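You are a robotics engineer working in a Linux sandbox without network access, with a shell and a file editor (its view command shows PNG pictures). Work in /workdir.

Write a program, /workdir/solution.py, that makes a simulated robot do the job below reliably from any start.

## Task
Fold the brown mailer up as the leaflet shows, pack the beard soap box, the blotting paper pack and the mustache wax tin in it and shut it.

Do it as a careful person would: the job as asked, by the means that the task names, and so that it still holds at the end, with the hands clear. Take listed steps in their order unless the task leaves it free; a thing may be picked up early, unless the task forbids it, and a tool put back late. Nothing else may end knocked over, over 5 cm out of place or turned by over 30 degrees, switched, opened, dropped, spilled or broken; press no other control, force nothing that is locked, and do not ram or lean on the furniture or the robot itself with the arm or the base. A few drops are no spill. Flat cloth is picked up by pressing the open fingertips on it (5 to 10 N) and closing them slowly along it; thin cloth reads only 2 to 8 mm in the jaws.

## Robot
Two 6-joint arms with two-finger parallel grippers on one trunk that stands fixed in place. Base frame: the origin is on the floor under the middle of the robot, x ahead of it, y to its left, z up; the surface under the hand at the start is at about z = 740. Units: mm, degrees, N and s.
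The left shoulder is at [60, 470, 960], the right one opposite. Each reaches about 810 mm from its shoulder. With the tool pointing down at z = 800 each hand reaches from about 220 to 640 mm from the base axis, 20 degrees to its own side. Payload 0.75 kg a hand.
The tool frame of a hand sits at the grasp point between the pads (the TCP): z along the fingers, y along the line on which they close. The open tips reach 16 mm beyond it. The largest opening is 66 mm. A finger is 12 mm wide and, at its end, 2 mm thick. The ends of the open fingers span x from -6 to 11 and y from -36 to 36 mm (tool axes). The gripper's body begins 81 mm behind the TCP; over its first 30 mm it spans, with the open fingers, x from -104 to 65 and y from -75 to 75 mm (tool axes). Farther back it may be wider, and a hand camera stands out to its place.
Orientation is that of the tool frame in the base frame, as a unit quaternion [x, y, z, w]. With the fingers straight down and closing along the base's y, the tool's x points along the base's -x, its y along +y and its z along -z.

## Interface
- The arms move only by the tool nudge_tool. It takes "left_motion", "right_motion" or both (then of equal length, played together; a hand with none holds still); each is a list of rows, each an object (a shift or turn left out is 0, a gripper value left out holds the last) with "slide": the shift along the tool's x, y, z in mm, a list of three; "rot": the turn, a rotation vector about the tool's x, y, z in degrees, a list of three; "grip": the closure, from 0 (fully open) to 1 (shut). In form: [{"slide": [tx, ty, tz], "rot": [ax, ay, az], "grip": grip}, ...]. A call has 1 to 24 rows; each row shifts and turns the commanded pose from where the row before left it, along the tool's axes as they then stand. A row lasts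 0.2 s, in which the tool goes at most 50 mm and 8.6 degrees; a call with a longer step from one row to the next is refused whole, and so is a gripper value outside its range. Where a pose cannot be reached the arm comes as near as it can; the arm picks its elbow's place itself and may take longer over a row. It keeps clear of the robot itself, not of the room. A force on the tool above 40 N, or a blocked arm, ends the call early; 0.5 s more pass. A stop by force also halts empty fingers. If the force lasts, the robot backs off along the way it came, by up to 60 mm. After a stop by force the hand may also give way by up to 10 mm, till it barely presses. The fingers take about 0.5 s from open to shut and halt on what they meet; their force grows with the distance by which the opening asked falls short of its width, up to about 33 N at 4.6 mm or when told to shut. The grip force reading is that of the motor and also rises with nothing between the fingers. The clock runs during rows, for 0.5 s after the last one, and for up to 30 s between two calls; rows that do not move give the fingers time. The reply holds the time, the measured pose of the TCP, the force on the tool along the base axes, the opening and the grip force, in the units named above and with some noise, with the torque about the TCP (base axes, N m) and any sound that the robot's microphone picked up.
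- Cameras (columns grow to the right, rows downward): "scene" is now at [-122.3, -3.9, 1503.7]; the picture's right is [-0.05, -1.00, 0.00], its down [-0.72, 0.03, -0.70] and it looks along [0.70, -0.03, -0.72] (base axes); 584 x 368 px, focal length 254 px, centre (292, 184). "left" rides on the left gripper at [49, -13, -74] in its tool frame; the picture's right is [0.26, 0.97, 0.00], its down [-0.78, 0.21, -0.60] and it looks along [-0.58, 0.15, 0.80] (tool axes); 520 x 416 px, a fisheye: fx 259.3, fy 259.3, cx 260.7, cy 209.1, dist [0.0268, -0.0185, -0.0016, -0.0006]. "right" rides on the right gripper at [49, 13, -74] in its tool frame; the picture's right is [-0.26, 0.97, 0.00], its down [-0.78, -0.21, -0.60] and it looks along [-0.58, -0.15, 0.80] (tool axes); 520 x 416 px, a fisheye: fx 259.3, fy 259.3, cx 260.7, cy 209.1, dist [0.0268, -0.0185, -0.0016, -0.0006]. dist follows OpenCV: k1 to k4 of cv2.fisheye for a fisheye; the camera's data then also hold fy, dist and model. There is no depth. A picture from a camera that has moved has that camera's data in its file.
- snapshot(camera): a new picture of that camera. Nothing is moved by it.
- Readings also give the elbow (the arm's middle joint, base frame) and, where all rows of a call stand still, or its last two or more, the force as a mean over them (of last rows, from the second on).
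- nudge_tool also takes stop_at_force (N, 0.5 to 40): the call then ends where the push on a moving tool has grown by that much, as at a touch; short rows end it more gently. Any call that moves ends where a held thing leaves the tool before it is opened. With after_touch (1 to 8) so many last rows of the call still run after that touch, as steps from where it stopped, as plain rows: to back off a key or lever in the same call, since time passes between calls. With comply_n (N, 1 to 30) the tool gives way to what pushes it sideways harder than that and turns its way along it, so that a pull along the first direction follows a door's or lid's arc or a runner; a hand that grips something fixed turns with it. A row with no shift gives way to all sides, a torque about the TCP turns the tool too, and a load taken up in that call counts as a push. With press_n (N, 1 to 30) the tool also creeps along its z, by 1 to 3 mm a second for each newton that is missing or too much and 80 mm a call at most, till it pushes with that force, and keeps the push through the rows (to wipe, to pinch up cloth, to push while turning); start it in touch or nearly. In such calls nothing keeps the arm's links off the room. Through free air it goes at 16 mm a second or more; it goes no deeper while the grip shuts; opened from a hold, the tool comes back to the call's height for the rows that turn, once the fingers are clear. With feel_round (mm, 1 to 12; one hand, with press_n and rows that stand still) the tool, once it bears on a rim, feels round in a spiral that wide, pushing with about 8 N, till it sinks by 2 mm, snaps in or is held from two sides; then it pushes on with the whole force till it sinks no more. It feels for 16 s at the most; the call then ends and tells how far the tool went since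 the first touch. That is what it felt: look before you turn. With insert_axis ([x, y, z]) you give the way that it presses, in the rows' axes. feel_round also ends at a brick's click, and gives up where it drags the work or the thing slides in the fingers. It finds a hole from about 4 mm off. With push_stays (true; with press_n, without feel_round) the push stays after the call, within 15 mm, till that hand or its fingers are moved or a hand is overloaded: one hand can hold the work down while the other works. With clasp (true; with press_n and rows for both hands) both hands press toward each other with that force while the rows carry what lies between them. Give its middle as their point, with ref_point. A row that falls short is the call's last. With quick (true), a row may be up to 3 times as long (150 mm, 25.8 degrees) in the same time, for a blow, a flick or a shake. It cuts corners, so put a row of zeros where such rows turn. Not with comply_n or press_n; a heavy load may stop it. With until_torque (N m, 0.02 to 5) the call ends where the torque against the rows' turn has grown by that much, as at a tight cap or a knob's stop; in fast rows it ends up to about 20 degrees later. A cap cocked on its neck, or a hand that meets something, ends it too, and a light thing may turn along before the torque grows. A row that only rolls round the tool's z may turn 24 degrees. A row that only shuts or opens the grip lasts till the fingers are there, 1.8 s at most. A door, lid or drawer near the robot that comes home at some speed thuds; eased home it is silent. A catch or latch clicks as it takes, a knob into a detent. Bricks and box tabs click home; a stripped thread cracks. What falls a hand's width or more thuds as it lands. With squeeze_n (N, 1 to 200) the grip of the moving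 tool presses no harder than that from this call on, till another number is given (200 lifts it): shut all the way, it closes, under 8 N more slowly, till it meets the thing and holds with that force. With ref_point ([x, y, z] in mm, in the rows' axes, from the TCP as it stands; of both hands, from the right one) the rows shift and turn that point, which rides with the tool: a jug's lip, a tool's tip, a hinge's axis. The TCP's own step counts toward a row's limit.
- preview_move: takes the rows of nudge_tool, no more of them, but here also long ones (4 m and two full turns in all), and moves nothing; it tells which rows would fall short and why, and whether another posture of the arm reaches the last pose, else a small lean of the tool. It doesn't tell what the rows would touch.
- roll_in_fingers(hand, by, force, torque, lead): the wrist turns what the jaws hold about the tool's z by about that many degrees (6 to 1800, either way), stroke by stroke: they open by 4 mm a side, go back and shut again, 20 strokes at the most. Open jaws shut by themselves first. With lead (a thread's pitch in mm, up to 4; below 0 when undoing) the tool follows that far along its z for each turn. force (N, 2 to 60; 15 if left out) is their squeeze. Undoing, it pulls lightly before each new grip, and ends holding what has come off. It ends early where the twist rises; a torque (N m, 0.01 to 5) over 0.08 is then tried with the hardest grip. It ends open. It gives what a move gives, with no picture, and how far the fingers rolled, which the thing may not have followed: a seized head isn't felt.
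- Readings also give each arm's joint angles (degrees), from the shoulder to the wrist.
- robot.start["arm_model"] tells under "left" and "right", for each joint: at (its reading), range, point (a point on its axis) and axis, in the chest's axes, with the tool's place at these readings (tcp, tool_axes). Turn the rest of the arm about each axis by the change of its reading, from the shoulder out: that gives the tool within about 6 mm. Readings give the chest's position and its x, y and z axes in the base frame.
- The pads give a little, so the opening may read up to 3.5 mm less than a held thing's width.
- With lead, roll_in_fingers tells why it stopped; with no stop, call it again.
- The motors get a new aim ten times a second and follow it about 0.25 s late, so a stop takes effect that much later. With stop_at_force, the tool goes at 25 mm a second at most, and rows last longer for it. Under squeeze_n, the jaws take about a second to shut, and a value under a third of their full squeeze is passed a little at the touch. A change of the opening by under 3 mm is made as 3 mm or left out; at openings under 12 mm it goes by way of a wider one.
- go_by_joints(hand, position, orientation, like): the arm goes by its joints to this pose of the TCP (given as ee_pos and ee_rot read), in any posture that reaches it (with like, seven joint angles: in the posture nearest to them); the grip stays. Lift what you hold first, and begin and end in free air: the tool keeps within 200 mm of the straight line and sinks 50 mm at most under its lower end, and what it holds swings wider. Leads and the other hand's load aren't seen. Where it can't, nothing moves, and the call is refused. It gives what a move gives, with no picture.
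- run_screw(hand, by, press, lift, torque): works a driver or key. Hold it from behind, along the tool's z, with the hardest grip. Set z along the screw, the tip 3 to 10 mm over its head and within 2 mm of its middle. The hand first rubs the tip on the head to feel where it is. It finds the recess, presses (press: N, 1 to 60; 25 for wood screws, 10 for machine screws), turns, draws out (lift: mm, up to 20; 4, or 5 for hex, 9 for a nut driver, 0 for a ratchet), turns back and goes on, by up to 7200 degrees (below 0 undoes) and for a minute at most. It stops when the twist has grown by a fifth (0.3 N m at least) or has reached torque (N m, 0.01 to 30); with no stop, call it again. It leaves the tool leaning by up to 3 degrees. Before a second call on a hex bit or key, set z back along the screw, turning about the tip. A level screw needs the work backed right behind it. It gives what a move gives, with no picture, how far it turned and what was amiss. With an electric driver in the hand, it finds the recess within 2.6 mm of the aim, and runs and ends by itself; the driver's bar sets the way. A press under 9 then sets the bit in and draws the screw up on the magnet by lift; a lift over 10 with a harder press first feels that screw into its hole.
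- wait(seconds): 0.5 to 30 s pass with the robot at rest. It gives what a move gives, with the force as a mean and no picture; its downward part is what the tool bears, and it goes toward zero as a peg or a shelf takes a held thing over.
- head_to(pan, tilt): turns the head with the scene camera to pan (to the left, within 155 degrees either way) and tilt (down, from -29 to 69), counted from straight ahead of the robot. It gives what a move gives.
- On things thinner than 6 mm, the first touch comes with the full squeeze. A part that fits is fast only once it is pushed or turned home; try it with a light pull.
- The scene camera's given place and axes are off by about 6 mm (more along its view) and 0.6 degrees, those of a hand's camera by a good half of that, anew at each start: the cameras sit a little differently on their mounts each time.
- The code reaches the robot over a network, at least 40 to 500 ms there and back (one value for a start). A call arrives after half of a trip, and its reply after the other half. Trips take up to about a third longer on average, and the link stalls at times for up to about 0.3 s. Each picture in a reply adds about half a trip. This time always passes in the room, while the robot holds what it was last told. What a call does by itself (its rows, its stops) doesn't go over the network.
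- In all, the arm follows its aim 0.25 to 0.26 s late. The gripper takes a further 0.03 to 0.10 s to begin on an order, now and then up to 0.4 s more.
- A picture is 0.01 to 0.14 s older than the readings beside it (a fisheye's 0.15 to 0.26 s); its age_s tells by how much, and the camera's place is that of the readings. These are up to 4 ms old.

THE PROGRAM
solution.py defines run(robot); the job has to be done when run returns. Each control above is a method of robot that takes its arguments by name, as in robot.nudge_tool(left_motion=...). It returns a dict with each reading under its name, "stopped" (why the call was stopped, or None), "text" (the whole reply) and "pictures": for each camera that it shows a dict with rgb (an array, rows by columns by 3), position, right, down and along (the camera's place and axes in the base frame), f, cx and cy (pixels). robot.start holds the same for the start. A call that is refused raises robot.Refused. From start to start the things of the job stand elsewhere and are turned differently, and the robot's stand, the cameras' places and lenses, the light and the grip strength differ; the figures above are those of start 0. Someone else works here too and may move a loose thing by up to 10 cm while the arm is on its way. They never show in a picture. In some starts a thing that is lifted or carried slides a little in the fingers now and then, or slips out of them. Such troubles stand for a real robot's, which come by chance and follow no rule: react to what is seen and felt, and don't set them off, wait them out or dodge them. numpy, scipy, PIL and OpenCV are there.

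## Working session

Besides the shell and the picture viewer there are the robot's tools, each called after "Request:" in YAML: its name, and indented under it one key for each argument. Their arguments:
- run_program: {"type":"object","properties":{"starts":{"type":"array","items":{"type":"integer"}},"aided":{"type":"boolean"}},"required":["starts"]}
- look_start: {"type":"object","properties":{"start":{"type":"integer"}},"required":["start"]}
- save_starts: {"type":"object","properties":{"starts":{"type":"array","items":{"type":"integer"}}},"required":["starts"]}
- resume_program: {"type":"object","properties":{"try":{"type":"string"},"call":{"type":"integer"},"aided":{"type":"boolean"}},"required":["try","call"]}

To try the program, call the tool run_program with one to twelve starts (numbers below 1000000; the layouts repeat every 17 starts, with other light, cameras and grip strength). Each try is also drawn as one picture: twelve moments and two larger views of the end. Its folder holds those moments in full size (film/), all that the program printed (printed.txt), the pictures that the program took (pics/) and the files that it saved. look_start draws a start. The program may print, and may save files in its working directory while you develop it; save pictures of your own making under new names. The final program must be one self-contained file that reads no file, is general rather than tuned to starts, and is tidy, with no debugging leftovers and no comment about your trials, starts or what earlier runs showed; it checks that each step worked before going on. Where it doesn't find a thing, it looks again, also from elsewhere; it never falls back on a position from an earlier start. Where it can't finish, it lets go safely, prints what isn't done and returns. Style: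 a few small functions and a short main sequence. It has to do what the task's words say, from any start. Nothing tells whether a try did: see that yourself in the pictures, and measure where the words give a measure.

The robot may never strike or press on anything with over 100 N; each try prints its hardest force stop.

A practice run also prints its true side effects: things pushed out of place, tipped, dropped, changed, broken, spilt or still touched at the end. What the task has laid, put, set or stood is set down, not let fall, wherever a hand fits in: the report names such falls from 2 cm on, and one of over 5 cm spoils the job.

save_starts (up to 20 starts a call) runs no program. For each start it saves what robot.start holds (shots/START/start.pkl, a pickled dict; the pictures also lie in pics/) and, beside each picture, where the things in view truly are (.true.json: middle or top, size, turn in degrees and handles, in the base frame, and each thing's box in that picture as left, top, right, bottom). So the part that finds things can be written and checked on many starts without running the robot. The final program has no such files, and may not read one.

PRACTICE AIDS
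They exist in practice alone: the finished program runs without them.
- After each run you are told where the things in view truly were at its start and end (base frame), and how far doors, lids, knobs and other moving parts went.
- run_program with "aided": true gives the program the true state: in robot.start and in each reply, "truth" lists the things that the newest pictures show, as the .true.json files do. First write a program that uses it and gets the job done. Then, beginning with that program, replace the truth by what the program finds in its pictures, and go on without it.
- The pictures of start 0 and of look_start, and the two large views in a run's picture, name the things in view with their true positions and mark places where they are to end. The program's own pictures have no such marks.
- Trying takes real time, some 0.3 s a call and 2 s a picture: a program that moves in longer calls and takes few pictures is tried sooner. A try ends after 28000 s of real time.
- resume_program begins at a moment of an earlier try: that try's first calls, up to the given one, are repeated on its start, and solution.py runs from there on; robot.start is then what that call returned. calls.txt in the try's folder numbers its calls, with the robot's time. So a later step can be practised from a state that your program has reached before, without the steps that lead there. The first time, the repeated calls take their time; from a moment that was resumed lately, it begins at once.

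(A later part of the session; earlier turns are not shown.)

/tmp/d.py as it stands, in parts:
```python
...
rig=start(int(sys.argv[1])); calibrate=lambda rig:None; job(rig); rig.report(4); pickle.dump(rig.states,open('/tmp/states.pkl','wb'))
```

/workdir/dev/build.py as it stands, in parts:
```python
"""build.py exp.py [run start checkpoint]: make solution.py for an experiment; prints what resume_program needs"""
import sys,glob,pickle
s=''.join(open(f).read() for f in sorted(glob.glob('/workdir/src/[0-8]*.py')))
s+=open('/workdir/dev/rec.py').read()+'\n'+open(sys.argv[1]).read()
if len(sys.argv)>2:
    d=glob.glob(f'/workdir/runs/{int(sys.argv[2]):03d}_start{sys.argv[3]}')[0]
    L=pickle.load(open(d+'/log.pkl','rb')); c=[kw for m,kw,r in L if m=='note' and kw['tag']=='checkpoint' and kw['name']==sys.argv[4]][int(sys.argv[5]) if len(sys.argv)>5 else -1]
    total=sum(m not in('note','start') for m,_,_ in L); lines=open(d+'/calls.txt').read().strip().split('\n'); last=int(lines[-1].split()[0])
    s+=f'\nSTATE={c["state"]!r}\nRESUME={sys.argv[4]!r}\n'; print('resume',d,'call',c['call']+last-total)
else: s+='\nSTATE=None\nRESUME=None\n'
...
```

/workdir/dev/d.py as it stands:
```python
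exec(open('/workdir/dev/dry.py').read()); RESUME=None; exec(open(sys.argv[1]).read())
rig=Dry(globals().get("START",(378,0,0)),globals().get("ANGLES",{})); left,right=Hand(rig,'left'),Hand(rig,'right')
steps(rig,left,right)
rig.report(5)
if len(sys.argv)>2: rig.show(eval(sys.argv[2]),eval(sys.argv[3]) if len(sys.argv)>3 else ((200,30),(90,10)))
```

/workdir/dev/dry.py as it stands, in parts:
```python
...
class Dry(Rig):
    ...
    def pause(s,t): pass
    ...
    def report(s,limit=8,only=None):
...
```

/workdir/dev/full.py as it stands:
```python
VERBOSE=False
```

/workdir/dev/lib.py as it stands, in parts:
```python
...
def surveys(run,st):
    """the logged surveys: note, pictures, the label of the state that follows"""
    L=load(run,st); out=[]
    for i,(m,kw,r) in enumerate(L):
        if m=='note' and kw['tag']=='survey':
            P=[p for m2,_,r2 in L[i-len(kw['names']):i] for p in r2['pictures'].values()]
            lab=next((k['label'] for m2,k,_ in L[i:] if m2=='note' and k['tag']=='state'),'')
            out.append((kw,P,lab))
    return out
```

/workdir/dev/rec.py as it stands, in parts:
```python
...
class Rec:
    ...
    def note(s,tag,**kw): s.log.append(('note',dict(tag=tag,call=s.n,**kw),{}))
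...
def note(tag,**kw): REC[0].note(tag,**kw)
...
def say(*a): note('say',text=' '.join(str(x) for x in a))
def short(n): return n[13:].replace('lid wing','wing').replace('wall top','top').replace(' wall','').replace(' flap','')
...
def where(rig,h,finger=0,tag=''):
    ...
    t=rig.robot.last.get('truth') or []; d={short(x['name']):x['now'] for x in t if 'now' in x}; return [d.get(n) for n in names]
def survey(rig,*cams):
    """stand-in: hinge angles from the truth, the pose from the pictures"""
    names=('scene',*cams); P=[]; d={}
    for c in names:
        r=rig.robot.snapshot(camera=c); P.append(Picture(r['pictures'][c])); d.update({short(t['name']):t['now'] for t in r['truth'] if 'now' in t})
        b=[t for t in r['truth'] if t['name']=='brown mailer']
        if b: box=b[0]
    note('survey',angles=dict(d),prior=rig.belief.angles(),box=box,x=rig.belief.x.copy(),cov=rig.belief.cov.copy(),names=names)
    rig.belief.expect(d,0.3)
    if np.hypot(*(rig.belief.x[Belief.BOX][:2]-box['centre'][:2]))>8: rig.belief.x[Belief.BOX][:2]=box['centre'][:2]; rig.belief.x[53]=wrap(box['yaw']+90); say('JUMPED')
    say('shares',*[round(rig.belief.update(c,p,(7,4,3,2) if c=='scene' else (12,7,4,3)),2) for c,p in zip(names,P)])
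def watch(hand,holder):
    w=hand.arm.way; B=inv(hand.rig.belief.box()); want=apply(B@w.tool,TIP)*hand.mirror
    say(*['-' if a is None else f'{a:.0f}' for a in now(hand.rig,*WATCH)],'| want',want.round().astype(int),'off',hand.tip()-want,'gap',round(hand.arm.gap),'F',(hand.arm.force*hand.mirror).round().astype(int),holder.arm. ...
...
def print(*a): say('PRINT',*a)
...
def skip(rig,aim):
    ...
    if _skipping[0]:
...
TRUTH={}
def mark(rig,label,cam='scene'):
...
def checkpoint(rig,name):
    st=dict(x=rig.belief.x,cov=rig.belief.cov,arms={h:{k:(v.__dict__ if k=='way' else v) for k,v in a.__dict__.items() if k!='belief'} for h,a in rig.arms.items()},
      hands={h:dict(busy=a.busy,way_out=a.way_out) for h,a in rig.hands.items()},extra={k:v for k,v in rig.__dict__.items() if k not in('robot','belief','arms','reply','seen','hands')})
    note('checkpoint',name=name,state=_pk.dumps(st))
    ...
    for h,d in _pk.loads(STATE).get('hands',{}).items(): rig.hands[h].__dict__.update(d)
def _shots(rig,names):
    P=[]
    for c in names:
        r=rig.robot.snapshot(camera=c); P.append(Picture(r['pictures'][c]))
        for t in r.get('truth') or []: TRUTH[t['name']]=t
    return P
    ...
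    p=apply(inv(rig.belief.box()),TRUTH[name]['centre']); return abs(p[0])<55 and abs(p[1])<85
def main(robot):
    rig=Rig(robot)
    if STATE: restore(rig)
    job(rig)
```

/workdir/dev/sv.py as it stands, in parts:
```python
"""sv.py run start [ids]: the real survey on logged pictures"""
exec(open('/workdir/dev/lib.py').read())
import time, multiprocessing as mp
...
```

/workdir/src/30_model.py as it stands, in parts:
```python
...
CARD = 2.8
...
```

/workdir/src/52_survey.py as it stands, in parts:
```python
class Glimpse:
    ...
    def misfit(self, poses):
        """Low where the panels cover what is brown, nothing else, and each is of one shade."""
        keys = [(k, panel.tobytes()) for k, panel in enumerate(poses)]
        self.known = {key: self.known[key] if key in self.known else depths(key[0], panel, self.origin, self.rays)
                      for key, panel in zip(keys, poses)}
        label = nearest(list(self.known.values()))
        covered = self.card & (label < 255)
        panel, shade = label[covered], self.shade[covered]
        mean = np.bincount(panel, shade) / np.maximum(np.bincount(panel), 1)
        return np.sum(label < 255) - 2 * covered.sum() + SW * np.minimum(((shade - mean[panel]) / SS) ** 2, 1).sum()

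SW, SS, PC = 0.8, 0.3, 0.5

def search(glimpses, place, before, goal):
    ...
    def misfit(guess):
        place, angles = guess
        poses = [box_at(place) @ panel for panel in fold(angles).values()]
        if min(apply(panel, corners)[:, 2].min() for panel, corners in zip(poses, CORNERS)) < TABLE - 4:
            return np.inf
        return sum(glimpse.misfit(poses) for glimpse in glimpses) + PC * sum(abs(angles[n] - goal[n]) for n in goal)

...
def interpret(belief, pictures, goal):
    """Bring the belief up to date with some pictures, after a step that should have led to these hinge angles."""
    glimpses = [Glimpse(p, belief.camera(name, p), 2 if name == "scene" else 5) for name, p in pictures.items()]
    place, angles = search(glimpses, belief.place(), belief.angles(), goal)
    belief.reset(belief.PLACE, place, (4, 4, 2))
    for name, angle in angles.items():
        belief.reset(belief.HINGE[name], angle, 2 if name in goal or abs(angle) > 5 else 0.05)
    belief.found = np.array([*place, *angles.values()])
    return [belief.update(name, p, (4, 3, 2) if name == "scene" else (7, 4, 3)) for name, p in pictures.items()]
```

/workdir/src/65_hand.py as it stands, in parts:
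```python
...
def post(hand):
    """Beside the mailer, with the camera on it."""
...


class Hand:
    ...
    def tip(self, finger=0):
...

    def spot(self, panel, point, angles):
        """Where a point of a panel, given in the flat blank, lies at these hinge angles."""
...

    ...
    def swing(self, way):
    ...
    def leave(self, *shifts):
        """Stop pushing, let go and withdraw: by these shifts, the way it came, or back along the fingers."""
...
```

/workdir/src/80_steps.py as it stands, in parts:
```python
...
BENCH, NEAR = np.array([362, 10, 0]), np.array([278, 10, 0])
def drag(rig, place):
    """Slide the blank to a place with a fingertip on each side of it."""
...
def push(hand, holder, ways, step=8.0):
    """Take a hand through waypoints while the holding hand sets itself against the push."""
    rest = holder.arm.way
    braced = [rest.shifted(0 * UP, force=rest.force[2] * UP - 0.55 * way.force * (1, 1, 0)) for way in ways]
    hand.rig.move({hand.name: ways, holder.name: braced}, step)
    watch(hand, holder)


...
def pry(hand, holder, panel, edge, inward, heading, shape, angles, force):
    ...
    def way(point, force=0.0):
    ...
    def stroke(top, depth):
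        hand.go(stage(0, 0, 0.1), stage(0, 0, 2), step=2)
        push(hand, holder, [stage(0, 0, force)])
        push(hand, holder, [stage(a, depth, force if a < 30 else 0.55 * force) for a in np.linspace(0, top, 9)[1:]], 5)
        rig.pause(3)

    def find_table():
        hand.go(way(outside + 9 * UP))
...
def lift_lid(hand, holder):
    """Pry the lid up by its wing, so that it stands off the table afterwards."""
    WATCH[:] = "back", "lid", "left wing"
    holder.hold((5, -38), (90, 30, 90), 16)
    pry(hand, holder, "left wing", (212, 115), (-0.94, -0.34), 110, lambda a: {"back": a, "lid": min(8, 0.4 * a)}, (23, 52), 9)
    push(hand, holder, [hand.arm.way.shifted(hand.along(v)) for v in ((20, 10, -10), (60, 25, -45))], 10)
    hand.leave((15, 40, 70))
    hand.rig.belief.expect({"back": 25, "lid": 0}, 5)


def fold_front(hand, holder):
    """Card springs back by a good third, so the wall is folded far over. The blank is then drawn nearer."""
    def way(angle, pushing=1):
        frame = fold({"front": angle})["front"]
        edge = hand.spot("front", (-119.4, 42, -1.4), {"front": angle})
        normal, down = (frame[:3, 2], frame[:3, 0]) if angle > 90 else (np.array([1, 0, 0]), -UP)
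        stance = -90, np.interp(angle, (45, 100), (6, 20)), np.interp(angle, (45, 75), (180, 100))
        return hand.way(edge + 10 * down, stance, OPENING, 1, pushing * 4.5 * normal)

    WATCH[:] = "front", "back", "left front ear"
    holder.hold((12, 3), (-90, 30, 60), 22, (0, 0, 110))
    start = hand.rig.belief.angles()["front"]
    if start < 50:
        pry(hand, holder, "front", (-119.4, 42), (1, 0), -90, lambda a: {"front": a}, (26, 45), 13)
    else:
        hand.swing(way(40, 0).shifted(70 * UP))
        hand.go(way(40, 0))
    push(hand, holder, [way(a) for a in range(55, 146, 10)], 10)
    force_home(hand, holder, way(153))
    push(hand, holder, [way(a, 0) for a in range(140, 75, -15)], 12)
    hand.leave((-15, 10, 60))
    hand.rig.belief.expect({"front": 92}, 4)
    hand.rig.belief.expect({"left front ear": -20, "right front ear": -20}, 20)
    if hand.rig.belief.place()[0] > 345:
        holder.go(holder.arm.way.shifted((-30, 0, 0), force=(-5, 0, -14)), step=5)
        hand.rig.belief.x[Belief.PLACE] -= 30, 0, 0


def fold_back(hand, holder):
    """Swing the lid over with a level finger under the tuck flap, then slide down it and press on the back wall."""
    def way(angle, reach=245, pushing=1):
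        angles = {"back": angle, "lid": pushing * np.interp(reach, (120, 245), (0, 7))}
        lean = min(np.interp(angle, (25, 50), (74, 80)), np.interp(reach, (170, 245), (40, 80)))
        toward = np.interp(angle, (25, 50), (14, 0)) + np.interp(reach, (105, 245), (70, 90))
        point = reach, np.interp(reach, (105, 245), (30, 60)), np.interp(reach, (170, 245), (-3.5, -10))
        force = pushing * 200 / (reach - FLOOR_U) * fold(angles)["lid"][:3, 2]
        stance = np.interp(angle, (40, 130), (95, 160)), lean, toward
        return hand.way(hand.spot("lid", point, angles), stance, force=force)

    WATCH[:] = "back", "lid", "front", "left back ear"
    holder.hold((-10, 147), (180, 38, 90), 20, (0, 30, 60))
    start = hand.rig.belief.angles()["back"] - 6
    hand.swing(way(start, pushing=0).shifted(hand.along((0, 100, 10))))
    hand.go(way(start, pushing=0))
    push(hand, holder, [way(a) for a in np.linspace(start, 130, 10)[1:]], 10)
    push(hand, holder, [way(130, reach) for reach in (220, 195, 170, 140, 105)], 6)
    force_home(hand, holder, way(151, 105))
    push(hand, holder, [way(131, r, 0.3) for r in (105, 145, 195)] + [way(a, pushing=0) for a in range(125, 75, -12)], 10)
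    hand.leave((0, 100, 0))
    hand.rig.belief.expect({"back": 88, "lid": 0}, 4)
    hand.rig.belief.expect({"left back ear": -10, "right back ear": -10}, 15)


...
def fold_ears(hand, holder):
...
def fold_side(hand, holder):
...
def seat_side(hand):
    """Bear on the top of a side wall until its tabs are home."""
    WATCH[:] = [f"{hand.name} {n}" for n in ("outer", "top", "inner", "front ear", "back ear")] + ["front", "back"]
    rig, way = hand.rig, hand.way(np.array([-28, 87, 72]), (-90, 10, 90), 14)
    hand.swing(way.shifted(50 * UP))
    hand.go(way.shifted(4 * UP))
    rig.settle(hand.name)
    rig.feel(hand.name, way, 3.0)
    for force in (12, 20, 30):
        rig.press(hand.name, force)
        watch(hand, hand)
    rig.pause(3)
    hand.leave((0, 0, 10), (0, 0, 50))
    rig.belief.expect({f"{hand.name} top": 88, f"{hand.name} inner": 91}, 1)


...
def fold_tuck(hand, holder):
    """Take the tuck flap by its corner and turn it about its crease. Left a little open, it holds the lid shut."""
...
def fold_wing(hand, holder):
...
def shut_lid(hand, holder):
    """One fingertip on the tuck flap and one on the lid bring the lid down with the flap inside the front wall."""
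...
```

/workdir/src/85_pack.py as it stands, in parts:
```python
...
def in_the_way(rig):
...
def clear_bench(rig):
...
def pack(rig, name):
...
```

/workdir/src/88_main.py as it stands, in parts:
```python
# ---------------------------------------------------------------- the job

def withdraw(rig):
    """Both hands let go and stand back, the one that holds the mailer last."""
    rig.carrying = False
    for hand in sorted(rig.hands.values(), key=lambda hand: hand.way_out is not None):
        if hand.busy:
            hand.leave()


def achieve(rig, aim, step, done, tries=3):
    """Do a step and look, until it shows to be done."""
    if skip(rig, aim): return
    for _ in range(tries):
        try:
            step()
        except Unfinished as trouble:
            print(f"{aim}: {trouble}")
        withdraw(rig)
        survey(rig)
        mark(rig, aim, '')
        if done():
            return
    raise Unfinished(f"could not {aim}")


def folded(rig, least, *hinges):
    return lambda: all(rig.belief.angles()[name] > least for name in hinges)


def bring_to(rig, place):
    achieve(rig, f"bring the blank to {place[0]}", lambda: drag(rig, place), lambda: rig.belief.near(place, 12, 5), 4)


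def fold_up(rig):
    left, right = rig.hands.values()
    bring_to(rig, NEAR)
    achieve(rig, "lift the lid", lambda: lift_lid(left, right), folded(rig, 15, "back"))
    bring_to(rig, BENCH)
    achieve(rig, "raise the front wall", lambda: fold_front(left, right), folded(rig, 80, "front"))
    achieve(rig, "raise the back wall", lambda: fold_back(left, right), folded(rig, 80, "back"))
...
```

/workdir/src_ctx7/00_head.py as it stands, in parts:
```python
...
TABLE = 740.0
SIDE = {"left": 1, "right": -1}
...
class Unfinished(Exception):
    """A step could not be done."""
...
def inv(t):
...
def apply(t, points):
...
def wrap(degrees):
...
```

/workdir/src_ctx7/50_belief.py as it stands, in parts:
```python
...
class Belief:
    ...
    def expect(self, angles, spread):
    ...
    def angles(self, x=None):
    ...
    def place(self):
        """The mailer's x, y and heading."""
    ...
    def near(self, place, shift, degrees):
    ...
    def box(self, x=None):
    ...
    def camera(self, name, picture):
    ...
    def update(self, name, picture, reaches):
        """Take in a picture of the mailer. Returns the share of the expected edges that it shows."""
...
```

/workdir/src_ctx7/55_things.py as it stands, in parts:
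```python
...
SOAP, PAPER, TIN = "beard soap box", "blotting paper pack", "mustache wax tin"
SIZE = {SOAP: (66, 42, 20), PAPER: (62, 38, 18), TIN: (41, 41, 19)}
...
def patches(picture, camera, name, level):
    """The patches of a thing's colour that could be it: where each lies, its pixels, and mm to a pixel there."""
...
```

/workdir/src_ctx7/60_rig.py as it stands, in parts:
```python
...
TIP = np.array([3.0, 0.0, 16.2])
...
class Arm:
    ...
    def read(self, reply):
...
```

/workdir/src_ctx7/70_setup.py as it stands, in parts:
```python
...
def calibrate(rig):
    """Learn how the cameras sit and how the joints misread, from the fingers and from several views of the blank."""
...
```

```bash
cd /workdir; rm -rf src_ctx8; cp -r src src_ctx8; python3 - <<'E'
import re
def sub(f,a,b,n=1):
    s=open(f).read(); assert s.count(a)>=1,(f,a); open(f,'w').write(s.replace(a,b) if n==0 else s.replace(a,b,n))
f='src/52_survey.py'
sub(f,"SW * np.minimum(((shade - mean[panel]) / SS) ** 2, 1).sum()\n\nSW, SS, PC = 0.8, 0.3, 0.5\n","0.8 * np.minimum(((shade - mean[panel]) / 0.3) ** 2, 1).sum()\n\n")
sub(f,"PC * sum","0.5 * sum")
sub(f,"    belief.found = np.array([*place, *angles.values()])\n","")
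s=open(f).read().rstrip()+'''


def survey(rig, goal=None):
    """Look at the mailer from the head and from each hand that is free."""
    cameras = ["scene"] + [name for name, hand in rig.hands.items() if not hand.busy]
    rig.pictures = {name: rig.picture(name) for name in cameras}
    return interpret(rig.belief, rig.pictures, goal or {})


'''
open(f,'w').write(s)
f='src/80_steps.py'
s=open(f).read()
s=re.sub(r"\n    (hand\.)?rig\.belief\.expect\(.*","",s)
open(f,'w').write(s)
sub(f,"0.55 * way.force * (1, 1, 0)","0.65 * way.force * (1, 1, 0)")
sub(f,"(23, 52), 9)","(25, 52), 6)")
sub(f,'''        edge = hand.spot("front", (-119.4, 42, -1.4), {"front": angle})''','''        edge = hand.spot("front", (-119.4, np.interp(angle, (55, 100), (26, 42)), -1.4), {"front": angle})''')
sub(f,'''(-119.4, 42), (1, 0), -90, lambda a: {"front": a}, (26, 45), 13)''','''(-119.4, 26), (1, 0), -90, lambda a: {"front": a}, (26, 45), 12)''')
sub(f,'''        rig.pause(3)

    def find_table''','''        if np.linalg.norm(hand.arm.tip() - apply(hand.arm.way.tool, TIP)) > 20:
            raise Unfinished("the edge slipped off the finger")
        rig.pause(3)

    def find_table''')
sub(f,"hand.way(np.array([-28, 87, 72]), (-90, 10, 90), 14)","hand.way(np.array([-28, 86, 72]), (-90, 3, 90), 14)")
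f='src/88_main.py'
open(f,'w').write('''# ---------------------------------------------------------------- the job

def withdraw(rig):
    """Both hands let go and stand back, the one that holds the mailer last."""
    rig.carrying = False
    for hand in sorted(rig.hands.values(), key=lambda hand: hand.way_out is not None):
        if hand.busy:
            hand.leave()


def achieve(rig, aim, step, done, goal=None, tries=3):
    """Do a step and look, until it shows to be done. The goal tells which hinges it moves, and to about where."""
    if skip(rig, aim): return
    for _ in range(tries):
        try:
            step()
        except Unfinished as trouble:
            print(f"{aim}: {trouble}")
        withdraw(rig)
        survey(rig, goal)
        mark(rig, aim, '')
        if done():
            return
    raise Unfinished(f"could not {aim}")


def folded(rig, least, *hinges):
    return lambda: all(rig.belief.angles()[name] > least for name in hinges)


def bring_to(rig, place):
    achieve(rig, f"bring the blank to {place[0]}", lambda: drag(rig, place), lambda: rig.belief.near(place, 12, 5), tries=4)


def fold_up(rig):
    left, right = rig.hands.values()
    bring_to(rig, NEAR)
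    achieve(rig, "lift the lid", lambda: lift_lid(left, right), folded(rig, 15, "back"), {"back": 24, "lid": 2})
    bring_to(rig, BENCH)
    achieve(rig, "raise the front wall", lambda: fold_front(left, right), folded(rig, 80, "front"),
            {"front": 92, "left front ear": -20, "right front ear": -20}, 4)
    achieve(rig, "raise the back wall", lambda: fold_back(left, right), folded(rig, 80, "back"),
            {"back": 88, "lid": 2, "left back ear": -10, "right back ear": -10})
    for hand, holder in ((right, left), (left, right)):
        ears = f"{hand.name} front ear", f"{hand.name} back ear"
        achieve(rig, f"fold in the {hand.name} ears", lambda: fold_ears(hand, holder), folded(rig, 65, *ears),
                {"front": 89, "back": 87, **dict.fromkeys(ears, 90)})
    for hand, holder in ((left, right), (right, left)):
        goal = {f"{hand.name} {part}": 90 for part in ("outer", "top", "inner", "front ear", "back ear")}
        achieve(rig, f"roll the {hand.name} wall", lambda: fold_side(hand, holder), folded(rig, 60, f"{hand.name} top"),
                {"front": 90, "back": 89, **goal}, 1)
        rig.belief.expect(goal, 1)
        achieve(rig, f"seat the {hand.name} wall", lambda: seat_side(hand), lambda: True)


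def shut(rig):
    left, right = rig.hands.values()
    achieve(rig, "fold the tuck flap", lambda: fold_tuck(left, right), folded(rig, 50, "tuck"), {"tuck": 66, "lid": 2})
    for hand, holder in ((left, right), (right, left)):
        wing = f"{hand.name} wing"
        achieve(rig, f"fold the {wing}", lambda: fold_wing(hand, holder), folded(rig, 85, wing), {wing: 95, "lid": 0})
    achieve(rig, "shut the lid", lambda: shut_lid(left, right), folded(rig, 85, "lid"), {"lid": 90, "tuck": 89}, 1)


def job(rig):
    if not skip(rig, 'cal'):
        calibrate(rig)
        for hand in SIDE:
            rig.swing(hand, post(hand))
        mark(rig, 'cal')
    achieve(rig, "clear the bench", lambda: clear_bench(rig), lambda: not in_the_way(rig)[0], tries=5)
    fold_up(rig)
    for name in SOAP, TIN, PAPER:
        achieve(rig, f"pack the {name}", lambda: pack(rig, name), lambda: packed(rig, name), tries=4)
    shut(rig)


''')
f='src/85_pack.py'
s=open(f).read().rstrip()+'''


def packed(rig, name):
    """Whether the hands' last pictures show the thing on the mailer's floor."""
    belief, places = rig.belief, []
    for hand in SIDE:
        picture = rig.pictures[hand]
        seen = [place for place, _, _ in patches(picture, belief.camera(hand, picture), name, TABLE + CARD)]
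        places += [p for p in (apply(inv(belief.box()), place) for place in seen) if np.linalg.norm(p) < 200]
    say('packed', name[:5], *places)
    return len(places) > 0 and all(abs(u) < 35 and abs(v) < 66 for u, v, _ in places)


'''
open(f,'w').write(s)
# dev: real survey + logging
f='dev/rec.py'
s=open(f).read()
a=s.index('def survey(rig,*cams):'); b=s.index('def watch(')
s=s[:a]+s[b:]
a=s.index('def _shots('); b=s.index('def main(robot)')
s=s[:a]+'''_survey=survey
def survey(rig,goal=None):
    B=rig.belief; x,cov,prior=B.x.copy(),B.cov.copy(),B.angles(); n0=len(rig.robot.log)
    shares=_survey(rig,goal); names=list(rig.pictures); fresh={}
    for m,kw,r in rig.robot.log[n0:]:
        for t in r.get('truth') or []: fresh[t['name']]=t
    TRUTH.update(fresh); b=fresh.get('brown mailer'); true=np.array([*b['centre'][:2],wrap(b['yaw']+90)]) if b else None
    d={short(n):t['now'] for n,t in fresh.items() if 'now' in t}
    if b and not hasattr(rig,'bias'): rig.bias=B.place()-true
    note('survey',angles=d,prior=prior,true=true,things={n:TRUTH[n] for n in SIZE if n in TRUTH},x=x,cov=cov,names=names,goal=goal or {},post=B.angles(),shares=shares,err=B.place()-true-rig.bias if b else None)
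    say('shares',*np.round(shares,2),'err',B.place()-true-rig.bias if b else '',*[f'{k} {d[k]:.0f}({B.angles()[k]:.0f})' for k in d if abs(d[k]-B.angles()[k])>5])
    return shares
'''+s[b:]
s=s.replace("'seen','hands')","'seen','hands','pictures')")
open(f,'w').write(s)
f='dev/lib.py'
sub(f,"P=[p for m2,_,r2 in L[i-len(kw['names']):i] for p in r2['pictures'].values()]","P=[p for m2,_,r2 in L[max(0,i-12):i] if m2=='snapshot' for p in r2['pictures'].values()][-len(kw['names']):]")
E
cat /tmp/d.py; grep -n "edges" dev/rec.py | cut -c1-120; ls -la runs/045_start19/
```

```text
exec(open('/workdir/dev/dry.py').read())
rig=start(int(sys.argv[1])); calibrate=lambda rig:None; job(rig); rig.report(4); pickle.dump(rig.states,open('/tmp/states.pkl','wb'))
26:    x0,c0=s.x.copy(),s.cov.copy(); r=_upd(s,name,picture,*a,**k); note('fit',name=name,x0=x0,cov0=c0,x=s.x.copy(),sha
total 35668
drwxr-xr-x  4 agent agent     4096 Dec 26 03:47 .
drwxr-xr-x 60 agent agent     4096 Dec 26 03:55 ..
-rw-r--r--  1 agent agent    15058 Jan  1  1970 calls.txt
drwxr-xr-x  2 agent agent     4096 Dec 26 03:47 film
-rw-r--r--  1 agent agent  1466761 Jan  1  1970 film.png
-rw-r--r--  1 agent agent 34936129 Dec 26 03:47 log.pkl
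drwxr-xr-x  2 agent agent     4096 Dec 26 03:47 pics
-rw-r--r--  1 agent agent        0 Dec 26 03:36 printed.txt
-rw-r--r--  1 agent agent    80330 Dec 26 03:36 solution.py
```

```bash
cd /workdir; df -h . | tail -1; du -sh runs; sed -i 's/^def survey(rig,\*a,\*\*k): rig.base=.floor.$/def survey(rig,goal=None): rig.base="floor"; rig.belief.expect(goal or {},1)/' dev/dry.py; tail -12 dev/dry.py | cut -c1-200; export OMP_NUM_THREADS=1 OPENBLAS_NUM_THREADS=1; time python3 /tmp/d.py 2 2>&1 | dev/df | cut -c1-260
```

```text
/dev/vda        252G  2.5G   79G   4% /
1.1G	runs

_sd=set_down
def set_down(rig,hand,way,thing):
    p=apply(way.tool,TIP); y=way.tool[:3,1]; PLACES[thing.name]=(p[0],p[1],np.degrees(np.arctan2(y[1],y[0]))+90); return _sd(rig,hand,way,thing)
_leave=Hand.leave
def _leave2(s,*a):
    _leave(s,*a); s.rig.base='floor'
Hand.leave=_leave2
def mark(rig,label,*a,**k): rig.label=f'after {label}'
def start(s):
    T={t['name']:t for c in ('scene','left','right') for t in json.load(open(f'/workdir/shots/{s}/pics/000_{c}.true.json'))['things']}
    PLACES.update({n:(*T[n]['centre'][:2],T[n]['yaw']) for n in SIZE}); x,y,a=TRUE[s]; return Dry((x,y,a+90))
 [0-1] l: reach 374 j2 -4 roll 31..31 bend 59..59 twist -78..-78 r: reach 382 j2 -3 roll 31..31 bend 58..58 twist -75..-75
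after cal [2-247] l: reach 465 j2 37 roll -3..31 bend 59..82 twist -78..-7 r: reach 512 j2 44 roll -21..31 bend 45..71 twist -96..-75
after clear the bench [248-429] l: reach 384 j2 32 roll 31..71 bend 21..59 twist -78..13 r: reach 422 j2 37 roll 31..80 bend 19..58 twist -75..10
after bring the blank to 278 [430-692] l: reach 554 j2 54 roll 5..31 bend 59..81 twist -78..-27 r: reach 471 j2 43 roll 26..35 bend 25..58 twist -75..-48
     l:f-/other+25 3@586, r:d405/other+25 3@586, l:d405/tuck 3@597
after lift the lid [693-864] l: reach 376 j2 31 roll 31..83 bend 20..59 twist -78..3 r: reach 388 j2 33 roll 31..80 bend 19..58 twist -75..7
after bring the blank to 362 [865-1241] l: reach 482 j2 40 roll -7..31 bend 35..59 twist -78..161 r: reach 536 j2 53 roll 31..38 bend 50..66 twist -75..125
     l:rail/platform 12@1014, l:eye/other+25 -16@1073, r:rail/other+25 -3@1053, l:f-/other+25 -2@1080, r:eye/other+25 -20@1073, l:stalk/other+25 4@1073, r:stalk/other+25 3@1073
after raise the front wall [1242-1531] l: reach 513 j2 59 roll 31..128 bend 38..74 twist -147..-19 r: reach 382 j2 30 roll 31..89 bend 29..58 twist -75..-27
     l:rail/leaflet 13@1336, 
after raise the back wall [1532-1948] l: reach 426 j2 32 roll 15..31 bend 29..59 twist -78..142 r: reach 455 j2 48 roll 31..127 bend 35..58 twist -75..121
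     r:eye/platform 17@1791, 
after fold in the right ears [1949-2445] l: reach 459 j2 47 roll 31..125 bend 37..68 twist -78..161 r: reach 442 j2 34 roll 15..31 bend 33..58 twist -75..140
     l:eye/platform 17@2288, 
after fold in the left ears [2446-2650] l: reach 502 j2 33 roll 4..31 bend 35..63 twist -154..-80 r: reach 442 j2 34 roll 15..31 bend 33..58 twist -71..140
     l:f+/other+25 2@2621, r:eye/other+25 1@2621, 
after raised left [2651-2689] l: reach 474 j2 40 roll 0..12 bend 43..53 twist -152..-128 r: reach 442 j2 34 roll 20..20 bend 33..33 twist 131..131
     l:eye/Lwing 3@2689, l:rail/other+25 -0@2688, r:eye/other+25 -3@2688
after rolled left [2690-2839] l: reach 486 j2 40 roll 0..31 bend 52..66 twist -128..-78 r: reach 442 j2 34 roll 15..31 bend 33..58 twist -75..140
     l:eye/Lwing 3@2690, l:rail/other+25 -5@2725, r:eye/other+25 -7@2724, 
after roll the left wall [2840-2984] l: reach 470 j2 30 roll 2..31 bend 55..64 twist -78..142
after seat the left wall [2985-3189] l: reach 426 j2 32 roll 17..31 bend 32..59 twist -74..138 r: reach 518 j2 36 roll 4..30 bend 36..65 twist -151..-77
     r:eye/tuck 0@3157, l:eye/other+25 1@3160, r:f-/other+25 1@3160, 
after raised right [3190-3228] l: reach 426 j2 32 roll 22..22 bend 32..32 twist 127..127 r: reach 490 j2 42 roll 0..11 bend 45..54 twist -150..-126
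     r:eye/Rwing 0@3216, l:eye/other+25 -3@3227, r:rail/other+25 -3@3227
after rolled right [3229-3378] l: reach 426 j2 32 roll 16..31 bend 32..59 twist -78..138 r: reach 501 j2 42 roll 0..31 bend 54..68 twist -126..-75
     l:eye/other+25 -7@3265, r:eye/Rwing 0@3229, r:rail/other+25 -7@3266, 
after roll the right wall [3379-3523] r: reach 486 j2 32 roll 2..31 bend 57..66 twist -75..143
after seat the right wall [3524-3750] l: reach 553 j2 51 roll -31..31 bend 19..90 twist -118..-6
     l:d405/leaflet -3@3583
after pack the beard soap box [3751-3950] r: reach 571 j2 54 roll -30..31 bend 21..86 twist -115..-74
after pack the mustache wax tin [3951-4166] l: reach 524 j2 48 roll -31..31 bend 19..81 twist -118..-7
after pack the blotting paper pack [4167-4466] l: reach 430 j2 43 roll 31..163 bend 34..89 twist -110..71 r: reach 382 j2 26 roll 31..85 bend 32..58 twist -75..161
after fold the tuck flap [4467-4808] l: reach 418 j2 31 roll 31..104 bend 31..62 twist -78..132 r: reach 487 j2 40 roll 5..31 bend 48..58 twist -75..151
     r:rail/tuck 4@4537, 
after fold the left wing [4809-5150] l: reach 470 j2 37 roll 6..31 bend 45..59 twist -78..150 r: reach 426 j2 32 roll 31..104 bend 29..60 twist -75..134
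     l:rail/tuck 4@5077
after fold the right wing [5151-5474] l: reach 541 j2 31 roll 10..31 bend 29..71 twist -78..137 r: reach 382 j2 26 roll 31..85 bend 32..58 twist -75..161
real	1m50.940s
user	1m50.660s
sys	0m0.178s
```

```bash
cd /workdir; export OMP_NUM_THREADS=1 OPENBLAS_NUM_THREADS=1; cat > /tmp/f.py <<'E'
exec(open('/workdir/dev/dry.py').read())
src=open('/workdir/src/80_steps.py').read(); a=src.index('def fold_front'); b=src.index('def fold_back'); F=src[a:b]
for h,w in [("(12, 3), (-90, 30, 60)","(55, 100), (26, 42)"),("(12, 3), (-90, 30, 60)","(40, 55), (26, 42)"),("(12, 3), (-90, 38, 65)","(40, 55), (26, 42)"),("(18, 3), (-90, 38, 65)","(40, 55), (26, 42)")]:
    exec(F.replace("(12, 3), (-90, 30, 60)",h).replace("(55, 100), (26, 42)",w))
    rig=Dry(BENCH,{'back':24}); fold_front(*rig.hands.values()); print(h,w); rig.report(4)
    print([ (i,round(st['angles']['front'])) for i,st in enumerate(rig.states) if i%20==0][8:14])
E
python3 /tmp/f.py | dev/df | cut -c1-260
```

```text
(12, 3), (-90, 30, 60) (55, 100), (26, 42)
 [0-297] l: reach 482 j2 40 roll -7..31 bend 35..59 twist -78..161 r: reach 536 j2 53 roll 31..38 bend 50..66 twist -71..124
     l:rail/platform 12@149, l:eye/other+25 -16@208, r:rail/other+25 -3@188, l:f-/other+25 -2@215, r:eye/other+25 -20@208, l:stalk/other+25 4@208, r:stalk/other+25 3@208
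[(160, 16), (180, 6), (200, 110), (220, 80), (240, 80), (260, 80)]
(12, 3), (-90, 30, 60) (40, 55), (26, 42)
 [0-298] l: reach 482 j2 40 roll -7..31 bend 35..59 twist -78..161 r: reach 536 j2 53 roll 31..38 bend 50..66 twist -71..124
     l:rail/platform 12@149, l:eye/other+25 -16@210, r:rail/other+25 -3@188, l:f-/other+25 -1@217, r:eye/other+25 -20@210, l:stalk/other+25 4@210, r:stalk/other+25 3@210
[(160, 16), (180, 6), (200, 100), (220, 80), (240, 80), (260, 80)]
(12, 3), (-90, 38, 65) (40, 55), (26, 42)
 [0-294] l: reach 482 j2 40 roll -7..31 bend 35..59 twist -78..161 r: reach 516 j2 52 roll 31..52 bend 47..60 twist -71..113
     l:rail/platform 12@145, r:eye/other+25 -4@206, l:eye/other+25 -4@206
[(160, 26), (180, 28), (200, 120), (220, 80), (240, 80), (260, 80)]
(18, 3), (-90, 38, 65) (40, 55), (26, 42)
 [0-294] l: reach 482 j2 40 roll -7..31 bend 35..59 twist -78..161 r: reach 521 j2 53 roll 31..51 bend 48..60 twist -71..114
     l:rail/platform 12@145, l:eye/other+25 -2@206, r:eye/other+25 -2@206
[(160, 26), (180, 28), (200, 120), (220, 80), (240, 80), (260, 80)]
```

```bash
cd /workdir; sed -i 's/holder.hold((12, 3), (-90, 30, 60), 22/holder.hold((12, 3), (-90, 38, 65), 23/' src/80_steps.py; python3 dev/build.py dev/full.py
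```

```text
(no output)
```

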